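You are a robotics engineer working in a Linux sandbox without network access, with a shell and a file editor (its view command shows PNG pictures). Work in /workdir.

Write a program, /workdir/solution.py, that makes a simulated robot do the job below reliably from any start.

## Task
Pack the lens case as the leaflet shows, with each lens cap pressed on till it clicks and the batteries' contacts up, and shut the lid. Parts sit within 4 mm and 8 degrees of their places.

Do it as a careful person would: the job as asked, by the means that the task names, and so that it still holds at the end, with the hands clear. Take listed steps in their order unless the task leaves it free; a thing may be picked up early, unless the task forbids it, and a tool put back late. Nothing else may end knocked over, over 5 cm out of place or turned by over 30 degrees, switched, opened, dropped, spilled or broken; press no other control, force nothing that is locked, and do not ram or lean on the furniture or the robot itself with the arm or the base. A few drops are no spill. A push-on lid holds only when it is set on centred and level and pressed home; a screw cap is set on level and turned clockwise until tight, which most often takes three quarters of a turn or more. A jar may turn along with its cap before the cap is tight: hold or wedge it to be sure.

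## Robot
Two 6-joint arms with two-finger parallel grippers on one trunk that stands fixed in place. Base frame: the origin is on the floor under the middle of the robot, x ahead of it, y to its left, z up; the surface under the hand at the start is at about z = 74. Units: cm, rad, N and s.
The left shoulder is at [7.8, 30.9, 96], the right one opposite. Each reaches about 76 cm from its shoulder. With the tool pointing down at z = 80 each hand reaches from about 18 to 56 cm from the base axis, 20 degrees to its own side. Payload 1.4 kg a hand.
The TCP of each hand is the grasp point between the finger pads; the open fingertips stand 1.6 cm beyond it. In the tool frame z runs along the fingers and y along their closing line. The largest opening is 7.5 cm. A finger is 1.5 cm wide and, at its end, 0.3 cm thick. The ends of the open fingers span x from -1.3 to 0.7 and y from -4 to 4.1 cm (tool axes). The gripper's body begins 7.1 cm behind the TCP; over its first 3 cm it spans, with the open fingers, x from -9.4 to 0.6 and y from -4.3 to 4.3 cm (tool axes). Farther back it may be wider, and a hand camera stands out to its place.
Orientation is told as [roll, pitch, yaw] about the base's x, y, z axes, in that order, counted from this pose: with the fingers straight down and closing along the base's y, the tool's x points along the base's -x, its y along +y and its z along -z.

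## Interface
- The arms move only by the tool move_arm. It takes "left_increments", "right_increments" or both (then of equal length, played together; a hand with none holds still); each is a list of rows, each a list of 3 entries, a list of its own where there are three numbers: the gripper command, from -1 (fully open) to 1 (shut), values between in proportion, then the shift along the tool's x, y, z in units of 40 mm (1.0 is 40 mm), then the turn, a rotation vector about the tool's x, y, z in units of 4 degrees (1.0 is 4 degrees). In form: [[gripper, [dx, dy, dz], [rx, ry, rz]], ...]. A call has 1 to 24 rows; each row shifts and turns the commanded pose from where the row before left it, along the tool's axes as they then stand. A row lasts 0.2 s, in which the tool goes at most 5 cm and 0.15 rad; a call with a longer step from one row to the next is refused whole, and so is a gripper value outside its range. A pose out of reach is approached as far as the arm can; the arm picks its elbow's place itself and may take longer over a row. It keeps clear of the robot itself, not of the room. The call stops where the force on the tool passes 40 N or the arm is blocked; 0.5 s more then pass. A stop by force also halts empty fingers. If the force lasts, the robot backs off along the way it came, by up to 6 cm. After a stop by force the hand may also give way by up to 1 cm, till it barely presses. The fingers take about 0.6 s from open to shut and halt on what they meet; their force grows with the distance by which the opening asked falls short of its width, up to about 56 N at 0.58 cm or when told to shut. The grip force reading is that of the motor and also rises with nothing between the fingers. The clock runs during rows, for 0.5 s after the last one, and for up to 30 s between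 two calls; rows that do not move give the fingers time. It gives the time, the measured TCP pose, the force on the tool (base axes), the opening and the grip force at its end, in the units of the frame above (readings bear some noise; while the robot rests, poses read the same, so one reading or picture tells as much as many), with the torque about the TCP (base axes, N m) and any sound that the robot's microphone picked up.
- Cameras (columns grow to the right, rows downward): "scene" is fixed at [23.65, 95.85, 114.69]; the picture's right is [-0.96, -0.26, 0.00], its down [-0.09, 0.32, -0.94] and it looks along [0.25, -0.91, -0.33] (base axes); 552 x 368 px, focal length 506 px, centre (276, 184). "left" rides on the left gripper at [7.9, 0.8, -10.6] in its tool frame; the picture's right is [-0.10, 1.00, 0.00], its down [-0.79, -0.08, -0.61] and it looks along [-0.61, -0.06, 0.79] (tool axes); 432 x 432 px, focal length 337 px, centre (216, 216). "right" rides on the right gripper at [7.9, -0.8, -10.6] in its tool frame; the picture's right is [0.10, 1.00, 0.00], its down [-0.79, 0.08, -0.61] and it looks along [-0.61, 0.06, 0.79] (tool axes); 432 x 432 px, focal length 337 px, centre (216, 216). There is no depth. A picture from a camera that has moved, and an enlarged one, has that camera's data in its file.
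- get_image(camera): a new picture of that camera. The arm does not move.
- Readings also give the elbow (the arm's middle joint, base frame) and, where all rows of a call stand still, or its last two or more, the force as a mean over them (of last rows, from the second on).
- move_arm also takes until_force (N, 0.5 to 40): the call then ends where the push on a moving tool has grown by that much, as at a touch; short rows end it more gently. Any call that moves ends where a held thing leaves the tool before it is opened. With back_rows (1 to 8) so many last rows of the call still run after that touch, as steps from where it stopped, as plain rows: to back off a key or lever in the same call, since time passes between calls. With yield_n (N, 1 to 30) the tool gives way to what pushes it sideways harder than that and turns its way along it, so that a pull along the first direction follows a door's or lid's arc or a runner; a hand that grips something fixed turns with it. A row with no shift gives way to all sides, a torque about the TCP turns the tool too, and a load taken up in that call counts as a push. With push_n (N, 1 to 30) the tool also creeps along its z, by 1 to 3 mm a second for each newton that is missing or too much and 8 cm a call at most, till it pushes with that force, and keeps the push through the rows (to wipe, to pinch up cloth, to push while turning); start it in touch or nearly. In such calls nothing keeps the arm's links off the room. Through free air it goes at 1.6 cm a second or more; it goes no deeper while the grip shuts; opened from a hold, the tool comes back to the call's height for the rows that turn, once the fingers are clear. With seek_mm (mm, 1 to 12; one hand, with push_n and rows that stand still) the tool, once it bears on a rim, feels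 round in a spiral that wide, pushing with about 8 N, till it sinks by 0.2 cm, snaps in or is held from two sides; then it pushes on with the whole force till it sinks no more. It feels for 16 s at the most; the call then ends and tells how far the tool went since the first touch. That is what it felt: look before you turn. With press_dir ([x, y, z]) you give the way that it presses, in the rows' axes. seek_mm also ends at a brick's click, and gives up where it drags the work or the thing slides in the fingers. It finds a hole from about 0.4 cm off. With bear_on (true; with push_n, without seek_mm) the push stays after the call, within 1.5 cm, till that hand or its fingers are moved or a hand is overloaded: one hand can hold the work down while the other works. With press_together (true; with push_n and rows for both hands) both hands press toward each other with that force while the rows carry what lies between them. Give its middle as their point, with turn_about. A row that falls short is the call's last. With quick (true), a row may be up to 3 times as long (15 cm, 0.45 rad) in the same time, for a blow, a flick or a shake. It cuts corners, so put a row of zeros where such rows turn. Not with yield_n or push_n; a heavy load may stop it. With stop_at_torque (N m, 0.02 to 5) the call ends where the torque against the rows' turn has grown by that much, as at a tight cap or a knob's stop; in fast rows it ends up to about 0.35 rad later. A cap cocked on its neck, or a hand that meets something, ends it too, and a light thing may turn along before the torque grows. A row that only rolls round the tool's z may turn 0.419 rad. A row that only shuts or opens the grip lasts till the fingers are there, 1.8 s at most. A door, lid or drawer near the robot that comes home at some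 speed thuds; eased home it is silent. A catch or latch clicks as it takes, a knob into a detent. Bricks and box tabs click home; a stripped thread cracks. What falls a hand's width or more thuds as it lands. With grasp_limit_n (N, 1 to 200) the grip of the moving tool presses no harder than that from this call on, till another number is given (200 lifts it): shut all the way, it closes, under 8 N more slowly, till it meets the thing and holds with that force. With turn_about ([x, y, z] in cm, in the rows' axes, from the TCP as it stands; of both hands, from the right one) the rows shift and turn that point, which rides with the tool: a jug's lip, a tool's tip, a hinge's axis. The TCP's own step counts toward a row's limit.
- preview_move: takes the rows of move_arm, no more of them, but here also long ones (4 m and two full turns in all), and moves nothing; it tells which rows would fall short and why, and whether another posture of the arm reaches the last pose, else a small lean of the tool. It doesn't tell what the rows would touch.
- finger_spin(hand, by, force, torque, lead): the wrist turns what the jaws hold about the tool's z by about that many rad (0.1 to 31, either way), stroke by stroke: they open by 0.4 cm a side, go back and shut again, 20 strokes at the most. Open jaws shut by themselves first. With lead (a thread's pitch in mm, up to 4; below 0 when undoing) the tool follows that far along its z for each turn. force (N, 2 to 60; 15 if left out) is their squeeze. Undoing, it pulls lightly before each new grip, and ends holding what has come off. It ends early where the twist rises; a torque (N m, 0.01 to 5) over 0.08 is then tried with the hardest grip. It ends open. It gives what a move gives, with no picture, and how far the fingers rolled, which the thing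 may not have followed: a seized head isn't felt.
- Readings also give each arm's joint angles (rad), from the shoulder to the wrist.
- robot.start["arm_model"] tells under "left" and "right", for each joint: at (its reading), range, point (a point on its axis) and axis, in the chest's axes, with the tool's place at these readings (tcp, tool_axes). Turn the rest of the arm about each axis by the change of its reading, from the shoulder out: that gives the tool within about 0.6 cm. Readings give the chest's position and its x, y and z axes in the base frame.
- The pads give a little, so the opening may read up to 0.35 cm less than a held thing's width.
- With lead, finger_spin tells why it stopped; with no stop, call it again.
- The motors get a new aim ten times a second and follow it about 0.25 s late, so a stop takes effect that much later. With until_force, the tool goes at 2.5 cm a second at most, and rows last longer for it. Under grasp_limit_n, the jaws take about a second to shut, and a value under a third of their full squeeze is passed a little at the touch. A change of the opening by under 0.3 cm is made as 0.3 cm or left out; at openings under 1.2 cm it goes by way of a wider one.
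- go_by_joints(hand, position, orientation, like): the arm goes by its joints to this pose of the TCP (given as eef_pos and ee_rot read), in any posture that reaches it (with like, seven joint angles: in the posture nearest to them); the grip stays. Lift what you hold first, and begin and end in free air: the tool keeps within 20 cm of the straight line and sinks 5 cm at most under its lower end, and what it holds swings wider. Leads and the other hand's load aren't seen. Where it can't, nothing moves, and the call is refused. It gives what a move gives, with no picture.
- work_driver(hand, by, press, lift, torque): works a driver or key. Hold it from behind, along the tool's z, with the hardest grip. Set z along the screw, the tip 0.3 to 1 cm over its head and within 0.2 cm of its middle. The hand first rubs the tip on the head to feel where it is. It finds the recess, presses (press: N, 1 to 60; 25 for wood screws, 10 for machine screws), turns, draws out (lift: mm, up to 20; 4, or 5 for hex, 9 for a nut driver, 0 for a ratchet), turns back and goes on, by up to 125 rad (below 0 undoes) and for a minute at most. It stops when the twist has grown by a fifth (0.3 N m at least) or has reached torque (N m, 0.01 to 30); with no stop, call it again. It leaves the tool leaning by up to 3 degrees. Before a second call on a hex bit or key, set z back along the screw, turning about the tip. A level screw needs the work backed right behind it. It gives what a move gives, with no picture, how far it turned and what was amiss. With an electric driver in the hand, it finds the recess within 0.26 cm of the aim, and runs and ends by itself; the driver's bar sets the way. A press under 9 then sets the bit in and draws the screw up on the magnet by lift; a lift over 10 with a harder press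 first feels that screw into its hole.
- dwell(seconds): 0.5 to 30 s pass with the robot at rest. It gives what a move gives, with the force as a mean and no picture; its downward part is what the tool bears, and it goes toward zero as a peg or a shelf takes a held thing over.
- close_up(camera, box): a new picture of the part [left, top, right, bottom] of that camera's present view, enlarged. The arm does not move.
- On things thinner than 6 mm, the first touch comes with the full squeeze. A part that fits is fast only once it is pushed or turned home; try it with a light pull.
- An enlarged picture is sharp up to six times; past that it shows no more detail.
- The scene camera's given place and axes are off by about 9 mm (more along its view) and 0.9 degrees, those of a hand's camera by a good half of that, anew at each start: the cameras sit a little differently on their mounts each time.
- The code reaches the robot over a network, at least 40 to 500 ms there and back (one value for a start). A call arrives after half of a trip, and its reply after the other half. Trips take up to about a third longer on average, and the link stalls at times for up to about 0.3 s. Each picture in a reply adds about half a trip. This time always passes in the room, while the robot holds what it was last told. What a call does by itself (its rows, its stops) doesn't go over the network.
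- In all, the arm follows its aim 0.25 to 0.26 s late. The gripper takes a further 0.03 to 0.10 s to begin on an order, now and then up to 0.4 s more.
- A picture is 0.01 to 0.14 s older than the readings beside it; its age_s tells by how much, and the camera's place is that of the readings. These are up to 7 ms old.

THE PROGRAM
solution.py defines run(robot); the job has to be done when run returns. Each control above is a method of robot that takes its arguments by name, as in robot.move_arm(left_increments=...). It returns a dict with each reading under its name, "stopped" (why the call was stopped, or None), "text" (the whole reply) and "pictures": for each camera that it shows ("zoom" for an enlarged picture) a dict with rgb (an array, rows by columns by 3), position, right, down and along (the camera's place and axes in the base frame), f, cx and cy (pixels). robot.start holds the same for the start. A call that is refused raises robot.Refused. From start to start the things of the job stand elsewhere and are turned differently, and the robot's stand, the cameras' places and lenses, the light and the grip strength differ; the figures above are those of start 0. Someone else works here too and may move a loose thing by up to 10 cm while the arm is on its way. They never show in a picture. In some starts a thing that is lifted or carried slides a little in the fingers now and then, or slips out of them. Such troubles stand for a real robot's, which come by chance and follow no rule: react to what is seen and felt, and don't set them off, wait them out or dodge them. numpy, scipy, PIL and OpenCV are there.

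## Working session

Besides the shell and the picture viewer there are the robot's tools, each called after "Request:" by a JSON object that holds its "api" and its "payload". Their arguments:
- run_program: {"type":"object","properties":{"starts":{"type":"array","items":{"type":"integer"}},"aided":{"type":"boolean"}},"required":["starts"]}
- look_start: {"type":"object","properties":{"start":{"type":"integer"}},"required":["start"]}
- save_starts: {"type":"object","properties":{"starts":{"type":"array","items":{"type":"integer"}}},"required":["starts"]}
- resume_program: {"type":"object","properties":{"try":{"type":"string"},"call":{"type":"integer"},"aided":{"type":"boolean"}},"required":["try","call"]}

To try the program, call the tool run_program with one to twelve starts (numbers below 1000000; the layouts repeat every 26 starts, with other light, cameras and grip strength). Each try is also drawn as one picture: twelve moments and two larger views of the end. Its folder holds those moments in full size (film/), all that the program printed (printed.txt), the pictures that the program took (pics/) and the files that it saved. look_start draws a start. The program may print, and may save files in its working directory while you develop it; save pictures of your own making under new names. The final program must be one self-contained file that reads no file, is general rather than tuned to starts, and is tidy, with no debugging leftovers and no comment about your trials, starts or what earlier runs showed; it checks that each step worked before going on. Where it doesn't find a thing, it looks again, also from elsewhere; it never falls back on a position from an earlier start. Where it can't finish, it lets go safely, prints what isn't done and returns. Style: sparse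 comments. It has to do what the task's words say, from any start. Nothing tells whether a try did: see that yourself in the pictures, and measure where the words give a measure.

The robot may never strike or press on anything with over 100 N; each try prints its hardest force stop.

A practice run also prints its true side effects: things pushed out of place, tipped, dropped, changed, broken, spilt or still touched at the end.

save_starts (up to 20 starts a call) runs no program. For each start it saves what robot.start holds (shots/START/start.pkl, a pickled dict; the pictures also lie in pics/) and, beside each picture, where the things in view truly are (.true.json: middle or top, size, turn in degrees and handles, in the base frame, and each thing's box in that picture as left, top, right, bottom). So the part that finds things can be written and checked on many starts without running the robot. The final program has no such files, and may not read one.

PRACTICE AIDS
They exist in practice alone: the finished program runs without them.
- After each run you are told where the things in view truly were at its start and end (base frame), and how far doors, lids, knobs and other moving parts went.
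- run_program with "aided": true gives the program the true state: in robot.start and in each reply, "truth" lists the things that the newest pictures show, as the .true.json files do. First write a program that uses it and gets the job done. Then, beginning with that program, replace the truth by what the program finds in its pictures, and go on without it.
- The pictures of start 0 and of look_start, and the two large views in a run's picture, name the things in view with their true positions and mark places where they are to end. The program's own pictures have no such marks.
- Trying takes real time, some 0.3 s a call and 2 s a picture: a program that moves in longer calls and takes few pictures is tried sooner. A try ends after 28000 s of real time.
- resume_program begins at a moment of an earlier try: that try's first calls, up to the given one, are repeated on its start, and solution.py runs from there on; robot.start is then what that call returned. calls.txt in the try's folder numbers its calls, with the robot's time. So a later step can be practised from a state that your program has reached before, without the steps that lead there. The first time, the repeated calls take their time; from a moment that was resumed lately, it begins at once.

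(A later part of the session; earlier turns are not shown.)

```bash
cd /workdir; cat src/a_geo.py src/b_edges.py src/c_models.py
```

```text
"""Packs the lens case: lenses, caps, filters, batteries, then shuts the lid. Units: cm, rad, N."""
import copy
import heapq
import itertools
from collections import namedtuple
from contextlib import suppress

import cv2
import numpy as np
from scipy.spatial.transform import Rotation

cv2.setNumThreads(1)
DEG = np.pi / 180
TABLE = 74.0
EX, EY, EZ = np.eye(3)
RANDOM = np.random.default_rng(0)


# Rigid transforms, as 4 x 4 matrices with any leading axes.

def shift(x=0.0, y=0.0, z=0.0):
    x, y, z = np.broadcast_arrays(x, y, z)
    T = np.zeros(x.shape + (4, 4)) + np.eye(4)
    T[..., 0, 3], T[..., 1, 3], T[..., 2, 3] = x, y, z
    return T


def turn(axis, angle):
    T = np.zeros(np.shape(angle) + (4, 4)) + np.eye(4)
    i, j = (axis + 1) % 3, (axis + 2) % 3
    T[..., i, i] = T[..., j, j] = np.cos(angle)
    T[..., j, i] = np.sin(angle)
    T[..., i, j] = -T[..., j, i]
    return T


def flat(x, y, yaw=0.0, z=TABLE):
    return shift(x, y, z) @ turn(2, yaw)


def from_twist(v):
    T = shift(*v.T[:3])
    T[..., :3, :3] = Rotation.from_rotvec(v[..., 3:]).as_matrix()
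    return T


def to_twist(T):
    return np.r_[T[:3, 3], Rotation.from_matrix(T[:3, :3]).as_rotvec()]


def inv(T):
    U = np.zeros_like(T)
    U[..., :3, :3] = np.swapaxes(T[..., :3, :3], -1, -2)
    U[..., :3, 3] = -(U[..., :3, :3] @ T[..., :3, 3:])[..., 0]
    U[..., 3, 3] = 1
    return U


def apply(T, points):
    return points @ np.swapaxes(T[..., :3, :3], -1, -2) + T[..., None, :3, 3]


def yaw_of(T):
    return np.arctan2(T[..., 1, 0], T[..., 0, 0])


def lean_of(T):
    return np.arccos(np.clip(T[..., 2, 2], -1, 1))


def is_square(T):
    """Whether one of the pose's axes is upright."""
    return np.abs(T[..., 2, :3]).max(-1) > 0.9995


def level(T, z):
    return flat(T[..., 0, 3], T[..., 1, 3], yaw_of(T), z)


def wrap(angle, period=2 * np.pi):
    return (angle + period / 2) % period - period / 2


def norm(v):
    return np.sqrt(np.square(v).sum(-1))


def unit(v):
    v = np.asarray(v, float)
    return v / np.maximum(norm(v), 1e-9)[..., None]


def grid(*axes):
    return [a.ravel() for a in np.meshgrid(*axes, indexing='ij')]


def span(half, step):
    n = int(round(half / step))
    return np.arange(-n, n + 1) * step


# Arm kinematics. side is +1 for the left arm and -1 for the right one.
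# Joints: heading, shoulder, elbow, wrist pitch, wrist side, roll.

UPPER, FORE, WRIST, HAND, OFFSET, BEND = 26.4, 25.23, 7.41, 16.64, 4.4, 0.24
Q_LOW = np.array([-1.9, -1.1, BEND + 0.22, -1.5, -1.48, -2.0])
Q_HIGH = np.array([1.9, 1.7, 2.7, 1.5, 1.48, 2.0])
Q_SPARE = np.array([0.3, 0.3, 0.17, 0.028, 0.045, 0.05])
STIFFNESS = np.array([80, 80, 80, 10, 10, 10]) * 100.0
DOWN = np.diag([-1.0, 1.0, -1.0, 1.0])


def links(side, q):
    q = np.moveaxis(np.asarray(q, float), -1, 0)
    upper = shift(6, 30 * side, 96) @ turn(2, q[0]) @ shift(2) @ turn(1, q[1])
    fore = upper @ shift(z=UPPER) @ turn(1, q[2] - BEND)
    wrist = fore @ shift(z=FORE) @ turn(1, q[3] + BEND)
    tool = wrist @ shift(z=WRIST) @ turn(0, q[4]) @ turn(2, q[5]) @ shift(OFFSET, 0, HAND)
    return upper, fore, wrist, tool


def fk(side, q):
    return links(side, q)[3]


def ik(side, T):
    joint = T[..., :3, 3] - T[..., :3, :3] @ [OFFSET, 0, HAND] - [6, 30 * side, 96]
    heading = np.arctan2(joint[..., 1], joint[..., 0])
    M = turn(2, -heading) @ T
    pitch = np.arctan2(M[..., 0, 2], M[..., 2, 2]) % (2 * np.pi)
    r = norm(joint[..., :2]) - 2 - WRIST * np.sin(pitch)
    z = joint[..., 2] - WRIST * np.cos(pitch)
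    elbow = np.arccos(np.clip((r * r + z * z - UPPER ** 2 - FORE ** 2) / (2 * UPPER * FORE), -1, 1))
    shoulder = np.arctan2(r, z) - np.arctan2(FORE * np.sin(elbow), UPPER + FORE * np.cos(elbow))
    return np.stack([heading, shoulder, elbow + BEND, pitch - shoulder - elbow - BEND,
                     -np.arcsin(np.clip(M[..., 1, 2], -1, 1)), np.arctan2(M[..., 1, 0], M[..., 1, 1])], -1)


def slack(q):
    """How far the joints are from their limits; negative where the pose is out of reach."""
    return np.minimum(q - Q_LOW, Q_HIGH - q).min(-1)


def outreach(q):
    """How far wrist and fingers stand out from the shoulder's upright axis."""
    _, _, wrist, tool = links(0, q * [0, 1, 1, 1, 1, 1])
    return np.minimum((wrist @ shift(z=WRIST))[..., 0, 3], tool[..., 0, 3]) - 6


def loaded(side, q, force):
    """The joint angles to ask for so that the soft joints, held at q, push with this force."""
    levers = (fk(side, q[..., None, :] + 1e-4 * np.eye(6)) - fk(side, q)[..., None, :, :])[..., :3, 3] / 1e-4
    return q + levers @ force / STIFFNESS


def camera_mount(side):
    along = unit([-0.6097, -0.0593 * side, 0.7904])
    right = unit([-0.0975 * side, 0.9952, 0.0])
    right = unit(right - along * (right @ along))
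    T = shift(7.96, 0.765 * side, -10.64)
    T[:3, :3] = np.c_[right, np.cross(along, right), along]
    return T


# Pictures, and models made of edge points that are matched against them.

def lookup(image, u, v):
    u, v = np.atleast_2d(u - 0.5).astype(np.float32), np.atleast_2d(v - 0.5).astype(np.float32)
    return cv2.remap(image, u, v, cv2.INTER_LINEAR, borderValue=(np.nan,) * 4)


class View:
    """A hand camera's picture as log colour; what the gripper hides is NaN."""

    def __init__(self, picture, arm):
        self.arm, self.q, self.width = arm, arm.q.copy(), arm.width
        self.f, self.centre = picture['f'], np.array([picture['cx'], picture['cy']])
        rgb = np.asarray(picture['rgb'], np.float32)
        self.size = np.array(rgb.shape[1::-1])
        self.log = cv2.GaussianBlur(np.log((rgb + 12) / (330 - rgb)), (0, 0), 0.7)

    @property
    def tool(self):
        return self.arm.tool_at(self.q)

    @property
    def pose(self):
        return self.tool @ self.arm.mount

    def pixels(self, points):
        depth = np.where(points[..., 2:] > 1, points[..., 2:], np.nan)
        return points[..., :2] / depth * self.f + self.centre

    def hide(self, corners, margin):
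        """Blanks the outline of a convex body whose corners are given in the camera's frame."""
        points = corners[:, :2] / np.maximum(corners[:, 2:], 0.5) * self.f + self.centre
        hull = cv2.convexHull(np.clip(points, -2e4, 2e4).astype(np.int32))
        mask = np.zeros(self.log.shape[:2], np.uint8)
        cv2.fillConvexPoly(mask, hull, 1)
        cv2.polylines(mask, [hull], True, 1, max(1, int(2 * margin * self.f)))
        self.log[mask > 0] = np.nan

    def hide_gripper(self, margin=0.012):
        for hull in gripper_hulls(self.width):
            self.hide(apply(inv(self.arm.mount), hull), margin)

    def without(self, solids):
        view = copy.copy(self)
        view.log = self.log.copy()
        for solid in solids:
            view.hide(apply(inv(self.pose), solid.corners()), 0.01)
        return view

    def colours(self, T, points):
        """Log colour at points of a model whose pose in the world is T."""
        uv = np.nan_to_num(self.pixels(apply(inv(self.pose) @ T, points)), nan=-9)
        chunks = [lookup(self.log, *uv[k:k + 30000].T)[0] for k in range(0, len(uv), 30000)]
        return np.vstack(chunks + [np.zeros((0, 3))])


class Edges:
    """Each point has a place, a tangent, a way outward, a face that must be seen, one that must not,
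    and the colour step expected from outside to inside (zero where any step will do)."""

    def __init__(self, *pieces):
        self.rows = np.vstack(pieces)
        self.place, self.tangent, self.out, self.front, self.back, self.step = np.split(self.rows, 6, 1)

    def moved(self, T):
        return edge_rows(apply(T, self.place), *[v @ T[:3, :3].T for v in (self.tangent, self.out, self.front, self.back)],
                         self.step)

    def facing(self, eye):
        ray = unit(eye[..., None, :] - self.place)
        return ((ray * self.front).sum(-1) > 0.12) & ((ray * self.back).sum(-1) <= 0.05)


def edge_rows(*columns):
    return np.hstack(np.broadcast_arrays(*[np.atleast_2d(c) for c in columns]))


def circle(x, y, z, radius, count):
    a = np.arange(count) * 2 * np.pi / count
    out = np.c_[np.cos(a), np.sin(a), 0 * a]
    return out * radius + [x, y, z], np.cross(EZ, out), out


def oblong(x, y, z, length, width, spacing):
    parts = []
    for out, half, across in ((EX, length, width), (EY, width, length)):
        count = max(1, int(round(across / spacing)))
        along = (np.arange(count)[:, None] + 0.5 - count / 2) / count * (across - 0.1)
        for sign in (1, -1):
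            tangent = np.cross(EZ, sign * out)
            parts.append(edge_rows([x, y, z] + sign * out * half / 2 + along * tangent, tangent, sign * out))
    return np.split(np.vstack(parts), 3, 1)


def marking(curve, step):
    return edge_rows(*curve, EZ, 0 * EZ, unit(step))


def top_edge(curve, step):
    place, tangent, out = curve
    return edge_rows(place, tangent, unit(out + EZ), EZ, out, unit(step))


def side_edge(curve, step, inside=1):
    """A level line on an upright face; inside is +1 where the inside lies above it."""
    place, tangent, out = curve
    return edge_rows(place, tangent, inside * unit(out - EZ), out, 0 * EZ, unit(step))


def match(view, model, poses, gap):
    """For each pose in the world, how well the picture shows the model's steps, from -1 to 1."""
    if not len(poses):
        return np.zeros(0)
    channels, which = np.unique(model.step, axis=0, return_inverse=True)
    blur = max(0.3, 0.4 * gap * view.f / np.median(norm(poses[::17, :3, 3] - view.pose[:3, 3])))
    images = [cv2.GaussianBlur(view.log @ c.astype(np.float32) if c.any() else view.log, (0, 0), blur) for c in channels]
    lens = np.array([[view.f, 0, view.centre[0], 0], [0, view.f, view.centre[1], 0], [0, 0, 1, 0]])
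    sums = []
    for start in range(0, len(poses), 2000):
        T = inv(view.pose) @ poses[start:start + 2000]
        P, eye = (lens @ T).astype(np.float32), inv(T)[:, :3, 3]
        eye = (eye / norm(eye)[:, None]).astype(np.float32)
        total, count, due = np.zeros((3, len(T)))
        for k, image in enumerate(images):
            pick = which.ravel() == k
            sides = []
            for sign in (-1, 1):
                X = np.c_[model.place[pick] + sign * gap * model.out[pick], np.ones(pick.sum())].T.astype(np.float32)
                depth = 1 / np.maximum(P[:, 2] @ X, 1e-3)
                sides.append(lookup(image, P[:, 0] @ X * depth, P[:, 1] @ X * depth))
            step = sides[0] - sides[1] if image.ndim == 2 else 0.6 * norm(sides[0] - sides[1]) - 0.05
            facing = (eye @ model.front[pick].T.astype(np.float32) > 0.12) \
                & (eye @ model.back[pick].T.astype(np.float32) <= 0.05)
            seen = facing & (step == step)
            total += np.where(seen, np.clip(step * 3.3, -1, 1), 0).sum(1)
            count += seen.sum(1)
            due += facing.sum(1)
        sums.append([total, count, due])
    total, count, due = np.hstack(sums)
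    return total / (0.65 * count + 0.35 * np.maximum(due, 0.8 * due.max()) + 1e-6)


def find_edges(view, model, T, reach):
    """Looks up to reach (cm) across each edge of the model, posed at T in the camera's frame."""
    index = np.flatnonzero(model.facing(inv(T)[:3, 3]))
    X = apply(T, model.place[index])
    uv = view.pixels(X)
    along = unit(view.pixels(X + 0.01 * model.tangent[index] @ T[:3, :3].T) - uv)
    normal = np.c_[-along[:, 1], along[:, 0]]
    normal *= np.sign(((view.pixels(X + 0.01 * model.out[index] @ T[:3, :3].T) - uv) * normal).sum(1))[:, None]
    keep = np.all((uv > 0) & (uv < view.size), 1) & np.isfinite(normal[:, 0])
    index, X, uv, normal = index[keep], X[keep], uv[keep], normal[keep]
    if not len(index):
        return index, uv, normal, np.zeros(0, bool)
    pixels = np.maximum(reach * view.f / X[:, 2], 2.0)
    pitch = np.maximum(pixels / 14, 0.5)
    offsets = np.arange(-17, 18) * pitch[:, None]
    line = lookup(view.log, uv[:, :1] + offsets * normal[:, :1], uv[:, 1:] + offsets * normal[:, 1:])
    step, offsets = line[:, :-4] - line[:, 4:], offsets[:, 3:-3]
    clear = np.isfinite(step[:, 11:20, 0]).all(1)
    step = np.nan_to_num(step)
    size, wanted = norm(step), model.step[index]
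    strength = np.where(wanted.any(1)[:, None], (step * wanted[:, None]).sum(2), size)
    before, peak, after = strength[:, :-2], strength[:, 1:-1], strength[:, 2:]
    chroma = np.abs(wanted.sum(1))[:, None] < 0.9
    good = (peak >= before) & (peak > after) & (peak > 0.09) & (np.abs(offsets) <= pixels[:, None]) \
        & (peak > np.where(chroma, 0.15, 0.6) * size[:, 1:-1])
    merit = good * np.sqrt(np.abs(peak)) * np.exp(-0.7 * (offsets / pixels[:, None]) ** 2)
    at = np.arange(len(index)), merit.argmax(1)
    fine = 0.5 * (before[at] - after[at]) / np.minimum(before[at] - 2 * peak[at] + after[at], -1e-6)
    found = uv + (offsets[at] + np.clip(fine, -1, 1) * pitch)[:, None] * normal
    return index[clear], found[clear], normal[clear], good[at][clear]


class Fit:
    """Moves a model from the pose T (camera frame) onto the picture's edges. The pose is expected at
    prior, with the covariance doubt along and about the model's axes."""

    def __init__(self, view, model, T, reaches, doubt, prior=None):
        prior, firmness = T if prior is None else prior, np.linalg.inv(doubt)
        self.info = np.zeros((6, 6))
        for reach in reaches:
            self.support, self.count, self.seen, self.index = 0.0, 0, 0.0, []
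            index, found, normal, good = find_edges(view, model, T, reach)
            if good.sum() < 6:
                break
            place, found, normal = model.place[index[good]], found[good], normal[good]
            for _ in range(3):
                X = apply(T, place)
                scale = view.f / X[:, 2]
                error = np.nan_to_num(((found - view.pixels(X)) * normal).sum(1), nan=99)
                push = np.c_[normal, -(normal * X[:, :2]).sum(1) / X[:, 2]] * scale[:, None] @ T[:3, :3]
                J = np.c_[push, np.cross(place, push)]
                weight = 0.5 / (np.maximum(reach * scale / 3, 0.6) ** 2 + error ** 2)
                self.info = J.T @ (J * weight[:, None])
                pull = J.T @ (weight * error) - firmness @ to_twist(inv(prior) @ T)
                T = T @ from_twist(np.linalg.solve(self.info + firmness, pull))
            self.index = index[good][np.abs(error) < np.maximum(0.05 * scale, 0.9)]
            self.count = len(self.index)
            self.support = self.count / len(index)
            self.seen = len(index) / max(1, model.facing(inv(T)[:3, 3]).sum())
        self.pose, self.world = T, view.pose @ T
        self.doubt = np.linalg.inv(self.info + firmness)


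def doubt(*sigma):
    return np.diag(np.square(sigma))


def outer_doubt(T, *sigma):
    """The same for a model at the pose T, given along and about the outer frame's axes."""
    R = np.kron(np.eye(2), T[:3, :3])
    return R.T @ doubt(*sigma) @ R


def climb(view, model, poses, middle, steps):
    """Moves each pose to the best of random ones near it, by steps (cm, rad) that shrink. Square poses stay square."""
< truncated lines 382-427 >
...d_top(radius, height, count, step):
    """The outline of a round top with a bevelled edge: either of the bevel's rims, as the view has it."""
    place, tangent, out = circle(0, 0, height, radius, count)
    bevel = unit(out + EZ)
    return (edge_rows(place - 0.12 * EZ, tangent, bevel, bevel, out, unit(step)),
            edge_rows(place - 0.12 * out, tangent, bevel, EZ, bevel - 0.07 * EZ, unit(step)))


def lens_edges(colour, count):
    r, h = LENSES[colour][0] / 2, LENSES[colour][1]
    place, tangent, out = circle(0, 0, h - 1.3, r + 0.04, count)
    return Edges(edge_rows(place, tangent, unit(out + EZ), unit(out + 0.3 * EZ), out - 0.07 * EZ, unit(ON_TABLE[colour])),
                 side_edge(circle(0, 0, h - 2, r + 0.03, count), ON_DARK[colour]),
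                 side_edge(circle(0, 0, h - 1.25, r - 0.22, count), ON_DARK[colour], -1),
                 side_edge(circle(0, 0, 0.36, r - 0.02, count // 2), ON_TABLE['black']),
                 *bevelled_top(r - 0.31, h + 0.02, count // 2, ON_TABLE['black']))


def cap_edges(colour, count, step=None):
    r, step = LENSES[colour][0] / 2, step or ON_TABLE[colour]
    return Edges(*bevelled_top(r, CAP_HEIGHT, count, step), side_edge(circle(0, 0, 0, r, count), step))


def contact_edges(spacing):
    return [marking(oblong(x, 0, 5.22, 0.4, 0.81, spacing), ON_TABLE['gold']) for x in (-0.81, 0, 0.81)]


def battery_edges(spacing, step=ON_TABLE['white']):
    return Edges(*contact_edges(spacing), top_edge(oblong(0, 0, 5.1, 3.78, 2.18, 1.6 * spacing), step),
                 side_edge(oblong(0, 0, 0.1, 3.78, 2.18, 1.6 * spacing), step))


def battery_marks():
    """What tells a battery's ends apart: the contacts, and two lines of print near them on each broad face."""
    x, face, z = grid(span(1.3, 0.1), (-1, 1), (3.02, 4.12))
    return Edges(*contact_edges(0.2), edge_rows(np.c_[x, 1.1 * face, z], EZ, EX, face[:, None] * EY, 0 * EZ, ANY))


def rack_edges(spacing):
    outline = [edge(oblong(0, 0, z, 13, 7.2, spacing), (1, 0.2, -1)) for edge, z in ((top_edge, 2), (side_edge, 0))]
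    return Edges(*outline)


def box_lines(size, spacing, least=3):
    """For each of a box's twelve edges: points, their tangent, and the two faces that meet there."""
    axes, half = np.eye(3), np.array(size) / 2
    for k, first, second in zip(*grid(range(3), (-1, 1), (-1, 1))):
        a, b = first * axes[k - 1], second * axes[k - 2]
        along = np.linspace(-0.8, 0.8, int(max(size[k] / spacing, least)))[:, None]
        yield (a + b + EZ + axes[k] * along) * half - 0.02 * (a + b), axes[k], a, b


def drum_lines(radius, heights, end, count):
    """The same for a cylinder's rim at one end, and for its side taken as count flat strips."""
    place, tangent, out = circle(0, 0, 0, radius, count)
    wide = (np.pi / count + 0.02) * tangent
    return [(place - 0.05 * out + end * EZ, tangent, out, np.sign(end - heights[0]) * EZ)] \
        + [(place + z * EZ, EZ, out + wide, out - wide) for z in heights]


def outline_edges(lines, step):
    """Edges that count where just one of their two faces is seen."""
    return [edge_rows(place, tangent, unit(a + b), *faces[::order], unit(step)) for place, tangent, a, b in lines
            for faces in [(a - 0.1 * b, b - 0.1 * a)] for order in (1, -1)]


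def box_edges(size, spacing, least=7):
    """All twelve edges of a box, each seen while one of its two faces is."""
    return Edges(*[edge_rows(place, tangent, unit(a + b), front, back, ANY)
                   for place, tangent, a, b in box_lines(size, spacing, least) for front, back in ((a, 0 * a), (b, a))])


def tumbled_edges(kind, colour, size, count, step=None):
    """A part's outline and marks as seen from any side."""
    r, h, spacing = size[0] / 2, size[2], 18 / count
    step = step or (ANY if kind == 'lens' or colour in ('', 'grey') else ON_TABLE[colour])
    if kind == 'lens':
        lines = drum_lines(r, np.arange(0.7, h - 2, 2 * spacing), 0.3, count)
        marks = outline_edges(drum_lines(r - 0.31, [h - 0.6], h - 0.05, count), ANY)
        marks += [side_edge(circle(0, 0, h - 2, r + 0.03, count), ON_DARK[colour]), marking(circle(0, 0, h, r - 0.68, count // 2), ANY)]
        for radius, back in ((r + 0.04, EZ), (r - 0.25, -EZ)):
            place, tangent, out = circle(0, 0, h - 1.27, radius, count)
            marks.append(edge_rows(place, tangent, unit(EZ - 0.3 * out), out, back, unit(ON_DARK[colour])))
    elif kind == 'cap':
        lines = drum_lines(r, [0.45], 0.03, count) + drum_lines(r, [0.95], h - 0.05, count)
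        place, tangent, out = circle(0, 0, h - 0.1, r - 0.04, count // 2)
        marks = [edge_rows(*circle(0, 0, 0, r - 0.3, count), -EZ, 0 * EZ, ANY), edge_rows(place, tangent, unit(out - EZ), out, -EZ, ANY)]
    elif kind == 'filter':
        lines, window = box_lines(size, spacing), Edges(marking(oblong(0, 0, 0.2, 3.5, 3.5, spacing), -np.array(ON_DARK[colour])))
        marks = [window.moved(shift(z=h / 2) @ turn(1, angle)) for angle in (np.pi / 2, -np.pi / 2)]
    else:
        return Edges(box_edges(size - 0.06, spacing, 3).moved(shift(z=0.03)), *contact_edges(spacing)[:3 * (count > 12)])
    return Edges(*outline_edges(lines, step), *marks)


def finger_edges():
    outer = np.array([[0.64, 3.945, 1.6], [0.655, 4.42, -1.16], [0.685, 5.76, -4.41]])
    inner = np.array([[0.48, 3.742, 1.6], [-0.53, 3.75, 1.63], [-1.83, 3.77, 0.26], [-4.94, 3.96, -3.32]])
    lines = [(a, b, 8, EY) for a, b in zip(outer, outer[1:])] + [(a, b, 6, -EY) for a, b in zip(inner, inner[1:])]
    rows = []
    for mirror in ([1, 1, 1], [1, -1, 1]):
        for a, b, count, out in lines + [(outer[0], inner[0], 3, EZ)]:
            place = a + (b - a) * np.linspace(0.15, 0.85, count)[:, None]
            rows.append(edge_rows(place * mirror, unit(b - a) * mirror, out * mirror, unit(EX - EZ), 0 * EZ,
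                                  unit([-0.7, -1, -1.3])))
    return Edges(*rows)


def gripper_hulls(width):
    """Convex pieces of the gripper as its own camera sees it, in the tool frame."""
    front = [[0.65, 0.2, 1.63], [0.6, 0, 1.63], [-0.55, 0, 1.65], [-1.85, 0, 0.3], [-3.1, 0.05, -1.2], [0.67, 0.7, -1.2]]
    back = [[-3.1, 0.05, -1.2], [0.67, 0.7, -1.2], [-5, 0.2, -3.3], [-9.5, 0.4, -4.3], [0.7, 2.8, -5.8], [0.7, 0.3, -6.5]]
    hulls = [(np.array(piece) + [0, width / 2, 0]) * [1, sign, 1] for piece in (front, back) for sign in (1, -1)]
    return hulls + [np.c_[tuple(grid([0.8, -9.5], [-6.5, 6.5], [-5.9, -10]))]]


def lid_edges():
    """The lid's outline against whatever lies beyond it, and its label."""
    rows = [edge_rows(place - HINGE * EY, tangent, unit(a + b), *faces, unit(ON_TABLE['orange']))
            for place, tangent, a, b in box_lines((31, 17.4, 3.9), 1.0) if (a + b)[1] < 1 for faces in ((a, b), (b, a))]
    return Edges(*rows, marking(oblong(0, 0.2 - HINGE, 3.9, 10.15, 3.05, 0.6), ON_TABLE['blue']))


CASE_EDGES, FINGER_EDGES, LID_EDGES = case_edges(), finger_edges(), lid_edges()


class Solid:
    """A box, given by its pose and its ranges, whose upright corners are rounded by radius."""

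    def __init__(self, pose, xs, ys, zs, radius=0.0, owner=None):
        ranges = np.array([xs, ys, zs], float)
        self.pose, self.half = pose @ shift(*ranges.mean(1)), np.ptp(ranges, axis=1) / 2
        self.radius, self.owner, self.inverse = float(radius), owner, inv(self.pose)
        self.core, self.reach = (self.half - [radius, radius, 0])[:, None], np.abs(self.pose[:3, :3]) @ self.half

    def distance(self, points):
        shape, inverse = points.shape[:-1], self.inverse.astype(points.dtype)
        x, y, z = np.abs(inverse[:3, :3] @ points.reshape(-1, 3).T + inverse[:3, 3:]) - self.core.astype(points.dtype)
        side = np.sqrt(np.maximum(x, 0) ** 2 + np.maximum(y, 0) ** 2) + np.minimum(np.maximum(x, y), 0) - self.radius
        return (np.sqrt(np.maximum(side, 0) ** 2 + np.maximum(z, 0) ** 2) + np.minimum(np.maximum(side, z), 0)).reshape(shape)

    def corners(self, margin=0.0):
        if self.radius:
            return apply(self.pose, np.vstack([circle(0, 0, z * self.half[2], self.radius + margin, 20)[0] for z in (-1, 1)]))
        return apply(self.pose, np.c_[tuple(grid(*[(-h, h) for h in self.half + [margin, margin, 0]]))])

    def blocks(self, eye, points, margin=0.0):
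        a, b = [p @ self.inverse[:3, :3].T + self.inverse[:3, 3] for p in (eye, points)]
        half = self.half + margin - [0.1 * self.radius, 0.1 * self.radius, 0]
        ray = np.where(np.abs(b - a) < 1e-9, 1e-9, b - a)
        near, far = (-half - a) / ray, (half - a) / ray
        return np.maximum(np.minimum(near, far).max(-1), 0) < np.minimum(np.maximum(near, far).min(-1), 0.995)


def lid_frame(case, angle):
    """At the hinge, with the shut lid lying along -y and rising along z."""
    return case @ shift(y=HINGE) @ turn(0, -angle)


def case_solids(case, angle=LID_OPEN):
    lid = lid_frame(case, angle)
    return [Solid(case, (-15.5, 15.5), (-8.7, 8.9), (-3.8, 0), owner='case'),
            Solid(case, (-4.8, 4.8), (-11.4, -8.7), (-2.8, -0.6), owner='case'),
            Solid(lid, (-15.5, 15.5), (-LID_LENGTH, 0), (0, LID_DEPTH), owner='lid'),
            Solid(lid, (-2, 2), (-LID_LENGTH - 0.6, -LID_LENGTH), (-1.2, 1.5), owner='lid')]


class Thing:
    """A loose thing. Its pose is None while it hasn't been found. Once packed it has a seat in the case's frame;
    in the rack, a slot in the rack's. A part that may not be standing upright on either counts as tumbled."""

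    def __init__(self, kind, colour, size, model, rough, gap, period=0.0):
        self.kind, self.colour, self.size = kind, colour, np.array(size, float)
        self.model, self.rough, self.gap, self.period = model, rough, gap, period
        self.name, self.middle = f'{colour} {kind}'.strip(), shift(z=size[2] / 2)
        self.close = cap_edges(colour, 64, ANY) if kind == 'cap' else battery_edges(0.2, ANY) if kind == 'battery' else model
        self.pose, self.last_pose, self.seat, self.slot, self.tumbled, self.failures = None, None, None, None, False, 0

    def any_side(self, count, step=None):
        return tumbled_edges(self.kind, self.colour, self.size, count, step)

    def attitudes(self):
        """Poses of all kinds about the origin as the middle."""
        yaw, lean, spin = grid(np.arange(0, 360, 15), np.arange(0, 181, 22.5), np.arange(0, 180 if self.period else 1, 30))
        distinct = (lean % 180 > 0) | (spin == 0) & (yaw < 180 * bool(self.period) + 1)
        return (turn(2, yaw * DEG) @ turn(1, lean * DEG) @ turn(2, spin * DEG) @ inv(self.middle))[distinct]

    def lowest(self, poses):
        return apply(poses, self.solid(shift()).corners())[..., 2].min(-1)

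    def solid(self, pose=None):
        x, y, z = self.size
        return Solid(self.pose if pose is None else pose, (-x / 2, x / 2), (-y / 2, y / 2), (0, z),
                     0.0 if self.period else x / 2, self)

    def seats(self):
        if self.kind == 'battery':
            return [shift(x, POCKET_Y, -DEPTH) for x in POCKETS]
        if self.kind == 'filter':
            return [shift(FILTERS[self.colour], SLOT_Y, -DEPTH)]
        _, height, x = LENSES[self.colour]
        return [shift(x, WELL_Y, (height - CAP_DEPTH) * (self.kind == 'cap') - DEPTH)]

    def plausible(self, view, poses):
        """Those of the poses at which a point or two of the thing would have about the right colour."""
        if self.kind == 'cap':
            return poses[has_hue(view.colours(shift(z=CAP_HEIGHT), poses[:, :3, 3]), self.colour, 0.45)]
        if self.kind == 'lens' and self.colour != 'white':
            toward = unit((view.pose[:3, 3] - poses[:, :3, 3]) * [1, 1, 0]) * (self.size[0] / 2 - 0.05)
            return poses[np.any([has_hue(view.colours(shift(z=self.size[2] - drop), poses[:, :3, 3] + toward * out),
                                         self.colour, 0.4) for drop, out in ((1.4, 1), (1.1, 0.9), (1.7, 1.1))], 0)]
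        if self.kind == 'rack':
            logs = [view.colours(shift(x, y, 2), poses[:, :3, 3]) for x, y in zip(*grid(span(2, 2), span(2, 2)))]
            poses = poses[np.sum([log[:, 0] > log[:, 2] + 0.1 for log in logs], 0) >= 4]
        if self.kind == 'battery':
            gold = [view.colours(shift(x, y, 5.2), poses[:, :3, 3]) @ unit(ON_TABLE['gold'])
                    for x, y in ((0, 0), (0.7, 0.7), (-0.7, 0.7), (0.7, -0.7), (-0.7, -0.7))]
            poses = poses[gold[0] > np.sort(gold[1:], 0)[2] + 0.08]
        return (poses[:, None] @ turn(2, np.arange(0, self.period + 0.01, 0.21))).reshape(-1, 4, 4)

    def shows_paint(self, view, pose):
        """False where the picture shows another colour on a cap, or on the near side of a lens's ring."""
        if self.period:
            return True
        r, h = self.size[0] / 2, self.size[2]
        place, _, out = circle(0, 0, h - 1.6, r, 60) if self.kind == 'lens' else circle(0, 0, h / 2, r / 2, 60)
        near = (unit((inv(pose) @ view.pose)[:3, 3] - place) * out).sum(1) > (0.25 if self.kind == 'lens' else -1)
        logs = view.colours(pose, place[near])
        return has_hue(logs, self.colour, 0.55).sum() >= 0.3 * np.isfinite(logs[:, 0]).sum()

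    def painted(self, view, model, fit, within):
        if self.kind not in ('lens', 'cap'):
            return True
        rows = [k for k in fit.index if self.kind == 'cap' or 1 < self.size[2] - model.place[k, 2] < 2.1]
        logs = view.colours(fit.world, (model.place - (0.15 if self.kind == 'lens' else 0.4) * model.out)[rows])
        return has_hue(logs, self.colour, within).sum() > 0.5 * max(len(rows), 10)


def twins(part):
    """The turns of a part that leave it looking the same, but for those about its own z."""
    return part.middle @ turn(0, np.arange(4 if part.kind == 'filter' else 1) * np.pi / 2) @ inv(part.middle)


def make_parts():
    parts = [Thing('lens', c, (d, d, h), lens_edges(c, 64), lens_edges(c, 20), 0.3) for c, (d, h, _) in LENSES.items()]
    parts += [Thing('cap', c, (d, d, CAP_HEIGHT), cap_edges(c, 64), cap_edges(c, 20), 0.35)
              for c, (d, _, _) in LENSES.items()]
    parts += [Thing('filter', c, (0.8, 5, 5), box_edges((0.8, 5, 5), 0.3), None, 0.2, np.pi) for c in FILTERS]
    return parts + [Thing('battery', '', (3.8, 2.2, 5.2), battery_edges(0.2), battery_edges(0.8), 0.22, np.pi)
                    for _ in POCKETS]


SHEET = turn(0, 63 * DEG) @ shift(y=14.85)


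def leaflet_edges():
    """The three pictures of the shut case in the leaflet's lower row."""
    rows = []
    for x, slant, length, width in ((-5.1, -0.25, 8.2, 4.6), (4.9, -0.25, 8.2, 4.6), (15.0, 0, 9.0, 5.4)):
        place, tangent, out = oblong(0, 0, 0, length, width, 2.0)
        T = SHEET @ flat(x, -7.4, slant, 0)
        R = T[:3, :3].T
        rows.append(edge_rows(apply(T, place), tangent @ R, out @ R, EZ @ R, 0 * EZ, unit((1, -0.4, -0.7))))
    return Edges(*rows)
```

```bash
cd /workdir; cat src/d_world.py
```

```text
# What is known of the table and of the arms' own errors.

class Calibration:
    """Kalman filter over the case's x, y and yaw and, for each arm, the errors of its joints, base and camera."""

    SIGMA = [0.01, 0.008, 0.008, 0.035, 0.025, 0.04] + [0.9, 0.35, 0.2, 0.003, 0.007, 1e-4] + [0.35, 0.35, 0.65] + [0.004] * 3
    BASE_TILT = -1 * DEG

    def __init__(self):
        self.x = np.zeros(39)
        self.forget()

    def forget(self):
        self.P = doubt(2, 2, 0.1, *self.SIGMA * 2)

    def errors(self, side, x=None):
        return (self.x if x is None else x)[12 - 9 * side:30 - 9 * side].reshape(3, 6)

    def base(self, side, x=None):
        foot = shift(6, 30 * side, 96)
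        return foot @ from_twist(self.errors(side, x)[1]) @ turn(1, self.BASE_TILT) @ inv(foot)

    def tool(self, side, q, x=None):
        return self.base(side, x) @ fk(side, q + self.errors(side, x)[0])

    def joints(self, side, T):
        """The joint readings at which the tool truly is at T."""
        return ik(side, inv(self.base(side)) @ T) - self.errors(side)[0]

    def mount(self, side, x=None):
        return camera_mount(side) @ from_twist(self.errors(side, x)[2])

    def case(self, x=None):
        return flat(*(self.x if x is None else x)[:3], FOAM)

    def put_case(self, pose, sigma):
        self.x[:3] = pose[0, 3], pose[1, 3], yaw_of(pose)
        self.P[:3, :] = self.P[:, :3] = 0
        self.P[:3, :3] = doubt(sigma, sigma, sigma / 15)

    def expect(self, side, relative):
        """A relative pose as the filter expects it, its derivative by the state, and its covariance."""
        T, H = relative(self.x), np.zeros((6, len(self.x)))
        for k in np.r_[:3, 12 - 9 * side:30 - 9 * side]:
            H[:, k] = to_twist(inv(T) @ relative(self.x + 1e-4 * np.eye(len(self.x))[k])) / 1e-4
        joints = H[:, 12 - 9 * side:18 - 9 * side]
        return T, H, H @ self.P @ H.T + 0.0022 ** 2 * joints @ joints.T + doubt(0.03, 0.03, 0.05, 0.002, 0.002, 0.002)

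    def learn(self, expected, fit):
        T, H, S = expected
        change, gain = to_twist(inv(T) @ fit.pose), self.P @ H.T @ np.linalg.inv(S)
        if change @ np.linalg.solve(S, change) > 60:
            return False
        self.x += gain @ change
        self.P -= gain @ (S - fit.doubt) @ gain.T
        return True


def peaks(poses, scores, apart, count, least):
    chosen = []
    while len(chosen) < count and len(scores) and scores.max() > least:
        chosen.append(poses[scores.argmax()])
        far = norm(poses[:, :2, 3] - chosen[-1][:2, 3]) > apart
        poses, scores = poses[far], scores[far]
    return chosen


def best_near(view, model, pose, half, step, yaws, gap):
    x, y, yaw = grid(span(half, step), span(half, step), yaws)
    poses = pose @ flat(x, y, yaw, 0)
    scores = match(view, model, poses, gap)
    return poses[scores.argmax()], scores.max()


class World:
    def __init__(self):
        self.calibration = Calibration()
        self.parts = make_parts()
        self.rack = Thing('rack', '', (13, 7.2, 2), rack_edges(0.4), rack_edges(1.6), 0.8, np.pi)
        self.leaflet, self.table, self.case_known, self.case_lost, self.lid = None, None, False, False, LID_OPEN
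        self.empty = []

    @property
    def case(self):
        return self.calibration.case()

    def solids(self, skip=(), case=None, lid=None):
        case = self.case if case is None else case
        solids = [t.solid(None if t.seat is None else case @ t.seat) for t in self.parts + [self.rack]
                  if t.pose is not None and t not in skip]
        if self.case_known:
            solids += case_solids(case, self.lid if lid is None else lid)
        if self.leaflet is not None:
            solids += [Solid(self.leaflet @ SHEET, (-21, 21), (-15, 15), (-1, 0.1), owner='leaflet'),
                       Solid(self.leaflet, (-21, 21), (11, 19.5), (0, 20), owner='leaflet')]
        return [s for s in solids if s.owner not in skip]

    def leaflet_outline(self):
        if self.leaflet is None:
            return np.zeros((0, 4))
        x, y = grid(span(21, 1.5), (-0.5, 8))
        return np.c_[apply(self.leaflet, np.c_[x, y, 0 * x])[:, :2], 0 * x + 0.5, 3.5 + 2 * y]

    def in_sight(self, eye, points, skip=(), margin=0.1, solids=None):
        clear = np.ones(points.shape[:-1], bool)
        for solid in self.solids(skip) if solids is None else solids:
            clear &= ~solid.blocks(eye, points, margin)
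        return clear

    def unhidden(self, view, model, pose, skip):
        clear = self.in_sight(view.pose[:3, 3], apply(pose, model.place), skip)
        return Edges(model.rows[clear]) if clear.sum() > 8 else None

    def visible(self, view, thing, pose):
        """The thing's edges that nothing hides; the rack's go together with those of the filters in it."""
        model = self.unhidden(view, thing.model, pose, (thing,))
        for part in self.racked() if model and thing is self.rack else ():
            own = part.pose is not None and self.unhidden(view, part.model, part.pose, (part,))
            model = Edges(model.rows, own.moved(part.slot)) if own else model
        return model

    def see_fingers(self, view):
        """Finds how the camera sits on its mount, from the outline of the open fingers."""
        side = view.arm.side
        expected = self.calibration.expect(side, lambda x: inv(self.calibration.mount(side, x)))
        poses = shift(*grid(span(1.6, 0.08), span(1.6, 0.08), span(2.4, 0.24))) @ expected[0]
        start = poses[match(view, FINGER_EDGES, view.pose @ poses, 0.1).argmax()]
        fit = Fit(view, FINGER_EDGES, start, (0.3, 0.2, 0.1, 0.08), expected[2], expected[0])
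        return fit.support > 0.7 and self.calibration.learn(expected, fit)

    def see_case(self, view):
        """Fits the case near where it is expected. Gives its pose as this picture has it, or None."""
        cal, side = self.calibration, view.arm.side
        if self.shown(view) < 18:
            return None
        expected = cal.expect(side, lambda x: inv(cal.tool(side, view.q, x) @ cal.mount(side, x)) @ cal.case(x))
        T, _, S = expected
        model = self.unhidden(view, CASE_EDGES, self.case, ('case',))
        unsure = np.sqrt(max(S[0, 0], S[1, 1]))
        start, _ = best_near(view, model, self.case, min(3 * unsure + 0.5, 5), 0.25,
                             span(min(3 * np.sqrt(S[5, 5]), 0.2), 0.025), 0.22)
        fit = Fit(view, model, inv(view.pose) @ start, (0.5, 0.3, 0.15, 0.08)[int(unsure < 0.4):], S, T)
        labels = (model.step[fit.index].sum(1) > 0).sum()
        clear = fit.support > 0.55 and labels >= (30 if unsure > 0.5 else 12) or fit.support > 0.8 and unsure < 0.5
        return fit.world if clear and fit.count >= 16 and cal.learn(expected, fit) else None

    def search_case(self, views):
        """Looks for the coloured labels anywhere, and tries the case at every turn about each."""
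        guesses = []
        for view in views:
            spots = self.spots(view, FOAM, 0.45, 0, ())
            for colour, at in (('green', (LENSES['green'][2], 0.7)), ('blue', (FILTERS['blue'], -7.34))):
                blob = Edges(marking(circle(0, 0, 0, 0.6, 8), ON_TABLE[colour]))
                for spot in peaks(spots, match(view, blob, spots, 0.55), 2.5, 4, 0.3):
                    x, y, yaw = grid(span(0.7, 0.7), [0], span(np.pi, 3 * DEG))
                    poses = spot @ turn(2, yaw) @ shift(x - at[0], y - at[1])
                    pose = poses[match(view, CASE_EDGES, poses, 0.35).argmax()]
                    guesses.append((view, *best_near(view, CASE_EDGES, pose, 0.6, 0.3, span(3 * DEG, 1.5 * DEG), 0.3)))
        for view, pose, score in sorted(guesses, key=lambda g: -g[2])[:6]:
            self.calibration.put_case(pose, 2.0)
            self.case_known = True
            if score > 0.25 and self.see_case(view) is not None:
                return True
        self.case_known = False
        return False

    def calibrate(self, views, fingers):
        """The second round starts afresh from the first one's result, so that an early misfit doesn't stay."""
        for again in (False, True):
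            if again:
                self.calibration.forget()
                for view in fingers:
                    self.see_fingers(view)
            for view in sorted(views, key=self.shown, reverse=True):
                self.see_case(view)

    def shown(self, view):
        clear = self.in_sight(view.pose[:3, 3], apply(self.case, CASE_EDGES.place), ('case',))
        return (clear & np.isfinite(view.colours(self.case, CASE_EDGES.place)[:, 0])).sum()

    def spots(self, view, z, step, height, solids, around=None, within=0.0):
        """Places on the table whose point at this height the picture shows."""
        x, y = grid(np.arange(21, 82, step), np.arange(-62, 62, step))
        points = np.c_[x, y, 0 * x + z + height]
        if around is not None:
            points = points[norm(points[:, :2] - around[:2]) < within]
        eye = view.pose[:3, 3]
        uv = view.pixels(apply(inv(view.pose), points))
        keep = np.all((uv > 0) & (uv < view.size - 1), 1) & (norm(points - eye) < 62)
        points, uv = points[keep], uv[keep].astype(int)
        points = points[np.isfinite(view.log[uv[:, 1], uv[:, 0], 0])]
        for solid in solids:
            points = points[~solid.blocks(eye, points) & (solid.distance(points - [0, 0, height - 0.5]) > 0.8)]
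        return shift(points[:, 0], points[:, 1], z)

    def search_leaflet(self, views):
        model, views = leaflet_edges(), [view.without(case_solids(self.case)) for view in views]
        x, y, yaw = grid(np.arange(48, 82, 1.2), np.arange(-55, 56, 1.6), np.radians(np.arange(-126, -53, 6)))
        poses = flat(x, y, yaw)
        for gap, half, step in ((1.2, 1.6, 0.4), (0.6, 0.6, 0.2), (0.4, 0, 1)):
            total, middles = np.zeros(len(poses)), (poses @ [5, 3.4, 6.6, 1])[:, :3]
            for view in views:
                near = np.flatnonzero(np.all(np.abs(view.pixels(apply(inv(view.pose), middles)) - view.centre) < 230, 1))
                total[near] += np.maximum(match(view, model, poses[near], gap) - 0.3, 0)
            best = poses[total.argmax()]
            x, y, yaw = grid(span(half, step), span(half, step), span(3 * half * DEG, 3 * step * DEG))
            poses = best @ flat(x, y, yaw, 0)
        self.leaflet = best if total.max() > 0.7 else None

    def measure_table(self, views):
        """Bounds within which there surely is table: its front edge as seen, else as far as things stand on it."""
        corners = np.vstack([s.corners() for s in self.solids(('lid', 'leaflet'))])[:, :2]
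        self.table = np.array([corners.min(0), corners.max(0)])
        y, xs = span(50, 2), np.arange(14, self.table[0, 0] + 1.5, 0.4)
        edge = Edges(marking((np.c_[0 * y, y, 0 * y], EY, -EX), (-1, -0.2, 0.6)))
        scores = sum(match(view, edge, flat(xs, 0), 0.5) for view in views)
        if scores.max() > 2.5:
            self.table[0, 0] = xs[scores.argmax()]

    def fit_standing(self, view, thing, pose, hue=0.3):
        """Fits a thing that stands upright at about this pose; None if the picture doesn't show it there."""
        model = self.visible(view, thing, pose)
        if model is None:
            return None
        fit = Fit(view, model, inv(view.pose) @ pose, (0.3, 0.15, 0.08),
                  doubt(0.5, 0.5, 0.15, 0.008, 0.008, 0.1 if thing.period else 0.001))
        fit.seen *= len(model.rows) / len(thing.model.rows)
        if fit.seen < 0.3 or fit.count < 10 or not thing.painted(view, model, fit, hue):
            return None
        fit.thing, fit.view = thing, view
        # A narrow gap tells a thing's sharp edges from the soft ones of a patch of light.
        sharp = match(view, model, fit.world[None], max(0.04, 1.5 * norm(fit.pose[:3, 3]) / view.f))[0]
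        fit.merit = max(sharp, 0) * fit.support * min(fit.seen + 0.2, 1)
        return fit

    def refit(self, view, thing, pose, within):
        model = self.visible(view, thing, pose)
        if model is None:
            return None
        for step in (within / 7, within / 30):
            pose, _ = best_near(view, model, pose, 7 * step, step, span(step * bool(thing.period), step / 4), max(step, 0.1))
        return self.fit_standing(view, thing, pose, 0.55)

    def sightings(self, view, things, around=None, within=0.0):
        """Every place where this picture seems to show one of these things."""
        found, spots = [], {}
        big = [s for s in self.solids() if isinstance(s.owner, str)]
        for thing in {t.name: t for t in things}.values():
            step = 1.1 * thing.gap
            if thing.kind not in spots:
                spots[thing.kind] = self.spots(view, TABLE, step, 0.8 * thing.size[2], big, around, within)
            poses = thing.plausible(view, spots[thing.kind])
            many = 1 if thing.colour in ('red', 'green') else 3
            for pose in peaks(poses, match(view, thing.rough, poses, thing.gap), 2.5, many, 0.3):
                pose, score = best_near(view, thing.model, pose, step, step / 3, span(0.12 * bool(thing.period), 0.04), 0.17)
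                found.append(self.fit_standing(view, thing, pose) if score > 0.25 else None)
        return [fit for fit in found if fit and fit.merit > 0.15]

    def assign(self, fits, things):
        """Gives the things, the surest first, the places on which their sightings agree; yields each with its votes."""
        fits = list(fits)
        while True:
            solids, names = self.solids(), [t.name for t in things if t.pose is None]
            fits = [f for f in fits if f.thing.name in names and not self.proved_empty(f.world[:3, 3])
                    and all(s.distance(f.world[:3, 3] + EZ * 0.7) > 0.3 * f.thing.size[1] for s in solids)]
            groups = [[g for g in fits if g.thing.name == f.thing.name and norm(g.world[:2, 3] - f.world[:2, 3]) < 1.2]
                      for f in fits]
            votes = [sum(g.merit ** 3 for g in group) for group in groups]
            if not fits or max(votes) < 0.1:
                return
            group = groups[int(np.argmax(votes))]
            best = max(group, key=lambda f: f.merit / norm(f.pose[:3, 3]))
            thing = next(t for t in things if t.name == best.thing.name and t.pose is None)
            thing.pose = level(best.world, TABLE)
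            yield thing, max(votes)
            fits = [f for f in fits if f not in group]
            if thing is self.rack and thing.pose is not None:
                self.fill_rack([f.view for f in group])

    def proved_empty(self, point):
        return sum(norm(point[:2] - place) < 1.5 for place in self.empty) >= 2

    def floor(self, points):
        return np.where(case_solids(self.case)[0].distance(points * [1, 1, 0] + (FOAM - 1) * EZ) < 0, FOAM - 0.15, TABLE)

    def without_others(self, view, part):
        """The picture without the other parts, except for a cap's own lens, on which it may lie."""
        return view.without([s for s in self.solids(self.mates(part)) if s.owner in self.parts])

    def mates(self, part):
        return [part] + [p for p in self.parts if part.kind == 'cap' and p.colour == part.colour and p.seat is not None]

    def tumbled_scores(self, view, part, middles, attitudes):
        """For each place of the part's middle and each attitude, how well the picture shows it so."""
        model = part.any_side(12)
        chunks = [shift(*chunk.T)[:, None] @ attitudes for chunk in np.array_split(middles, len(middles) // 40 + 1)]
        return np.vstack([match(view, model, poses.reshape(-1, 4, 4), 0.4).reshape(poses.shape[:2]) for poses in chunks])

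    def tumbled_poses(self, view, part, middle, within):
        """The likely poses of a part whose middle shows near this point, with their scores."""
        across = apply(view.pose, np.c_[tuple(grid(span(within, 0.35), span(within, 0.35), [0]))]) - view.pose[:3, 3]
        scores = self.tumbled_scores(view, part, middle + across, part.attitudes())
        poses, chosen = shift(*(middle + across)[scores.argmax(0)].T) @ part.attitudes(), []
        # Poses in which the part could lie still on a level surface come first.
        for pose in poses[np.argsort(-scores.max(0) - 0.2 * is_square(poses))]:
            if len(chosen) < 36 and not any(is_square(pose) == is_square(other) and lean_of(inv(pose) @ other) < 0.4
                                            and (not part.period or abs(pose[:3, 0] @ other[:3, 0]) > 0.9) for other in chosen):
                chosen.append(pose)
        return climb(view, part.any_side(24), np.array(chosen), part.middle,
                     [(0.3, 0.12), (0.2, 0.08), (0.15, 0.06), (0.1, 0.04), (0.08, 0.03), (0.06, 0.02)])

    def grounded(self, view, part, poses):
        """The poses moved along the line of sight till the part touches the surface under it."""
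        middles = (poses @ part.middle)[..., :3, 3]
        rays = middles - view.pose[:3, 3]
        return shift(*(rays.T * (self.floor(middles) - part.lowest(poses)) / rays.T[2])) @ poses

    def tumbled_sightings(self, view, part, within):
        """Poses near its last place in which this picture seems to show the part, the likeliest first."""
        standing = self.sightings(view, [part], part.last_pose[:3, 3], within) if part.kind != 'filter' else []
        found = [(0.5 + fit.merit, fit.world) for fit in standing]
        view, solids = self.without_others(view, part), [s for s in self.solids() if isinstance(s.owner, str)]
        spots = np.vstack([self.spots(view, floor, 0.55, part.size.min() / 3 + 0.8, solids[floor > TABLE:],
                                      part.last_pose[:3, 3], within) for floor in (TABLE, FOAM - 0.15)])[:, :3, 3]
        spots, attitudes = spots[spots[:, 2] == self.floor(spots)], part.attitudes()
        attitudes = (shift(z=-part.lowest(attitudes)) @ attitudes)[is_square(attitudes) | (not part.period)]
        if len(spots):
            rough = self.tumbled_scores(view, part, spots, attitudes)
            for middle in peaks(shift(*spots.T) @ attitudes[rough.argmax(1)] @ part.middle, rough.max(1), 3, 6, 0.3):
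                poses, scores = self.tumbled_poses(view, part, middle[:3, 3], 0.35)
                found.append((scores.max(), self.grounded(view, part, poses[scores.argmax()])))
        return [pose for score, pose in sorted(found, key=lambda f: -f[0]) if score > 0.5]

    def make_out(self, views, part):
        """Finds how the part lies from close pictures taken from different sides; says if they agree on it."""
        views = [self.without_others(view, part) for view in views]
        poses, scores = self.tumbled_poses(views[0], part, (part.pose @ part.middle)[:3, 3], 2.1)
        best = np.argsort(-scores)[:18]
        poses = np.vstack([poses, self.grounded(views[0], part, poses[best])])
        found, scores = [poses], [np.r_[scores, scores[best]]]
        for view in views[1:]:
            poses, score = climb(view, part.any_side(24), poses, part.middle,
                                 [(0.7, 0), (0.4, 0), (0.25, 0.01), (0.12, 0.01), (0.08, 0.01), (0.06, 0.01)])
            found, scores = found + [poses], scores + [score]
        merit = (np.mean(scores, 0) + np.min(scores, 0)) / 2
        best = np.argmax(merit + 0.05 * is_square(poses))
        pose, marked = poses[best], True
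        self.note=np.array(scores)[:,best]
        if part.kind == 'battery':
            ends = part.middle @ turn(0, np.array([0, np.pi])) @ inv(part.middle)
            marks = sum(match(view, battery_marks(), seen[best] @ ends, 0.07) for view, seen in zip(views, found))
            pose, marked = pose @ ends[marks.argmax()], marks.max() > 0.12
            self.note=marks,self.note
        if merit[best] < 0.48 or not (marked and part.shows_paint(views[-1], pose)):
            return False
        lower = self.grounded(views[-1], part, pose)
        self.lay(part, lower if is_square(pose) and abs((lower - pose)[2, 3]) < 1.1 else pose)
        return True

    def lay(self, part, pose):
        """Takes a part to be at this pose, and to rest on the surface under it if it nearly does."""
        if part.period:
            pose = min(pose @ twins(part), key=lean_of)
        elif abs(pose[2, 2]) < 0.99:
            pose = pose @ turn(2, np.arctan2(pose[2, 1], pose[2, 0]))
        upright = lean_of(pose) < 0.12
        racked = upright and part.kind == 'filter' and self.rack.pose is not None and self.rack.solid().distance(pose[:3, 3]) < 0
        floor = TABLE + RACK_FLOOR if racked else self.floor((pose @ part.middle)[:3, 3])
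        rests = (is_square(pose) or upright) and abs(part.lowest(pose) - floor) < 0.9
        part.tumbled = not (rests and upright and floor < FOAM - 1)
        part.pose = shift(z=rests * (floor - part.lowest(pose))) @ pose if part.tumbled else level(pose, floor)
        part.slot = inv(self.rack.pose) @ part.pose if racked and not part.tumbled else None

    def refit_tumbled(self, view, part, within):
        view, model = self.without_others(view, part), part.any_side(48)
        model = self.unhidden(view, model, part.pose, (part, *self.parts)) or model
        poses, scores = climb(view, model, part.pose[None].repeat(6, 0), part.middle,
                              [(within / 2, 0.04), (0.3, 0.04), (0.15, 0.03), (0.1, 0.02)])
        pose, square = poses[scores.argmax()], is_square(part.pose)
        # The distance is taken more from what was known than from the size in the picture.
        ray = (pose @ part.middle)[:3, 3] - view.pose[:3, 3]
        pose = shift(*ray / ray[2] * (part.pose @ part.middle - pose @ part.middle)[2, 3]) @ pose
        fit = Fit(view, model, inv(view.pose) @ pose, (0.25, 0.15, 0.08),
                  outer_doubt(pose, 0.4, 0.4, *((0.15, 0.002, 0.002) if square else (0.3, 0.04, 0.04)), 0.06))
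        return fit if fit.support > 0.55 and fit.count > 20 else None

    def seated(self, view, part, seat):
        """Whether the picture shows the part in this seat rather than raised out of it or not at all."""
        pose, model = self.case @ seat, part.close
        x, y, z = grid(span(0.48, 0.08), span(0.48, 0.08), np.arange(-0.3, DEPTH + 0.3, 0.1))
        scores = match(view, self.unhidden(view, model, pose, (part,)) or model, pose @ shift(x, y, z), 0.08)
        return scores[z < 0.65].max() > max(0.5, scores.max() - 0.08)

    def fill_rack(self, views):
        """Tells the filters in the rack's three slots apart by how warm their colour is.
        A rack that is found anew is taken to have turned as little as its shape allows."""
        pose, before = self.rack.pose, self.rack.last_pose
        if before is not None:
            return self.move(self.rack, pose @ turn(2, np.pi * (pose[:3, 0] @ before[:3, 0] < 0)))
        top, slots = np.c_[tuple(grid([0], span(2, 0.5), [4.95]))], shift(RACK_SLOTS, 0, RACK_FLOOR)
        logs = [np.vstack([view.colours(pose @ slot, top) for view in views]) for slot in slots]
        warmth = [np.nan_to_num(log[:, 0] - log[:, 2]).sum() / (np.isfinite(log[:, 0]).sum() + 1) for log in logs]
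        for colour, slot in zip(('blue', 'grey', 'orange'), slots[np.argsort(warmth)]):
            self.part('filter', colour).slot = slot
        self.move(self.rack, pose)

    def racked(self):
        return [p for p in self.parts if p.slot is not None]

    def move(self, thing, pose):
        """Notes a thing's new pose, or with None that it has gone."""
        for part in self.racked() if thing is self.rack else ():
            part.pose = None if pose is None else pose @ part.slot
        thing.last_pose, thing.pose = thing.pose if pose is None else thing.last_pose, pose

    def missing(self):
        return [t for t in self.loose() + [self.rack] if t.pose is None and t.slot is None]

    def loose(self, kind=None):
        return [p for p in self.parts if p.seat is None and kind in (None, p.kind)]

    def free_seats(self, part):
        return [seat for seat in part.seats() if not any(np.array_equal(seat, p.seat) for p in self.parts)]

    def part(self, kind, colour):
        return next(p for p in self.parts if (p.kind, p.colour) == (kind, colour))
```

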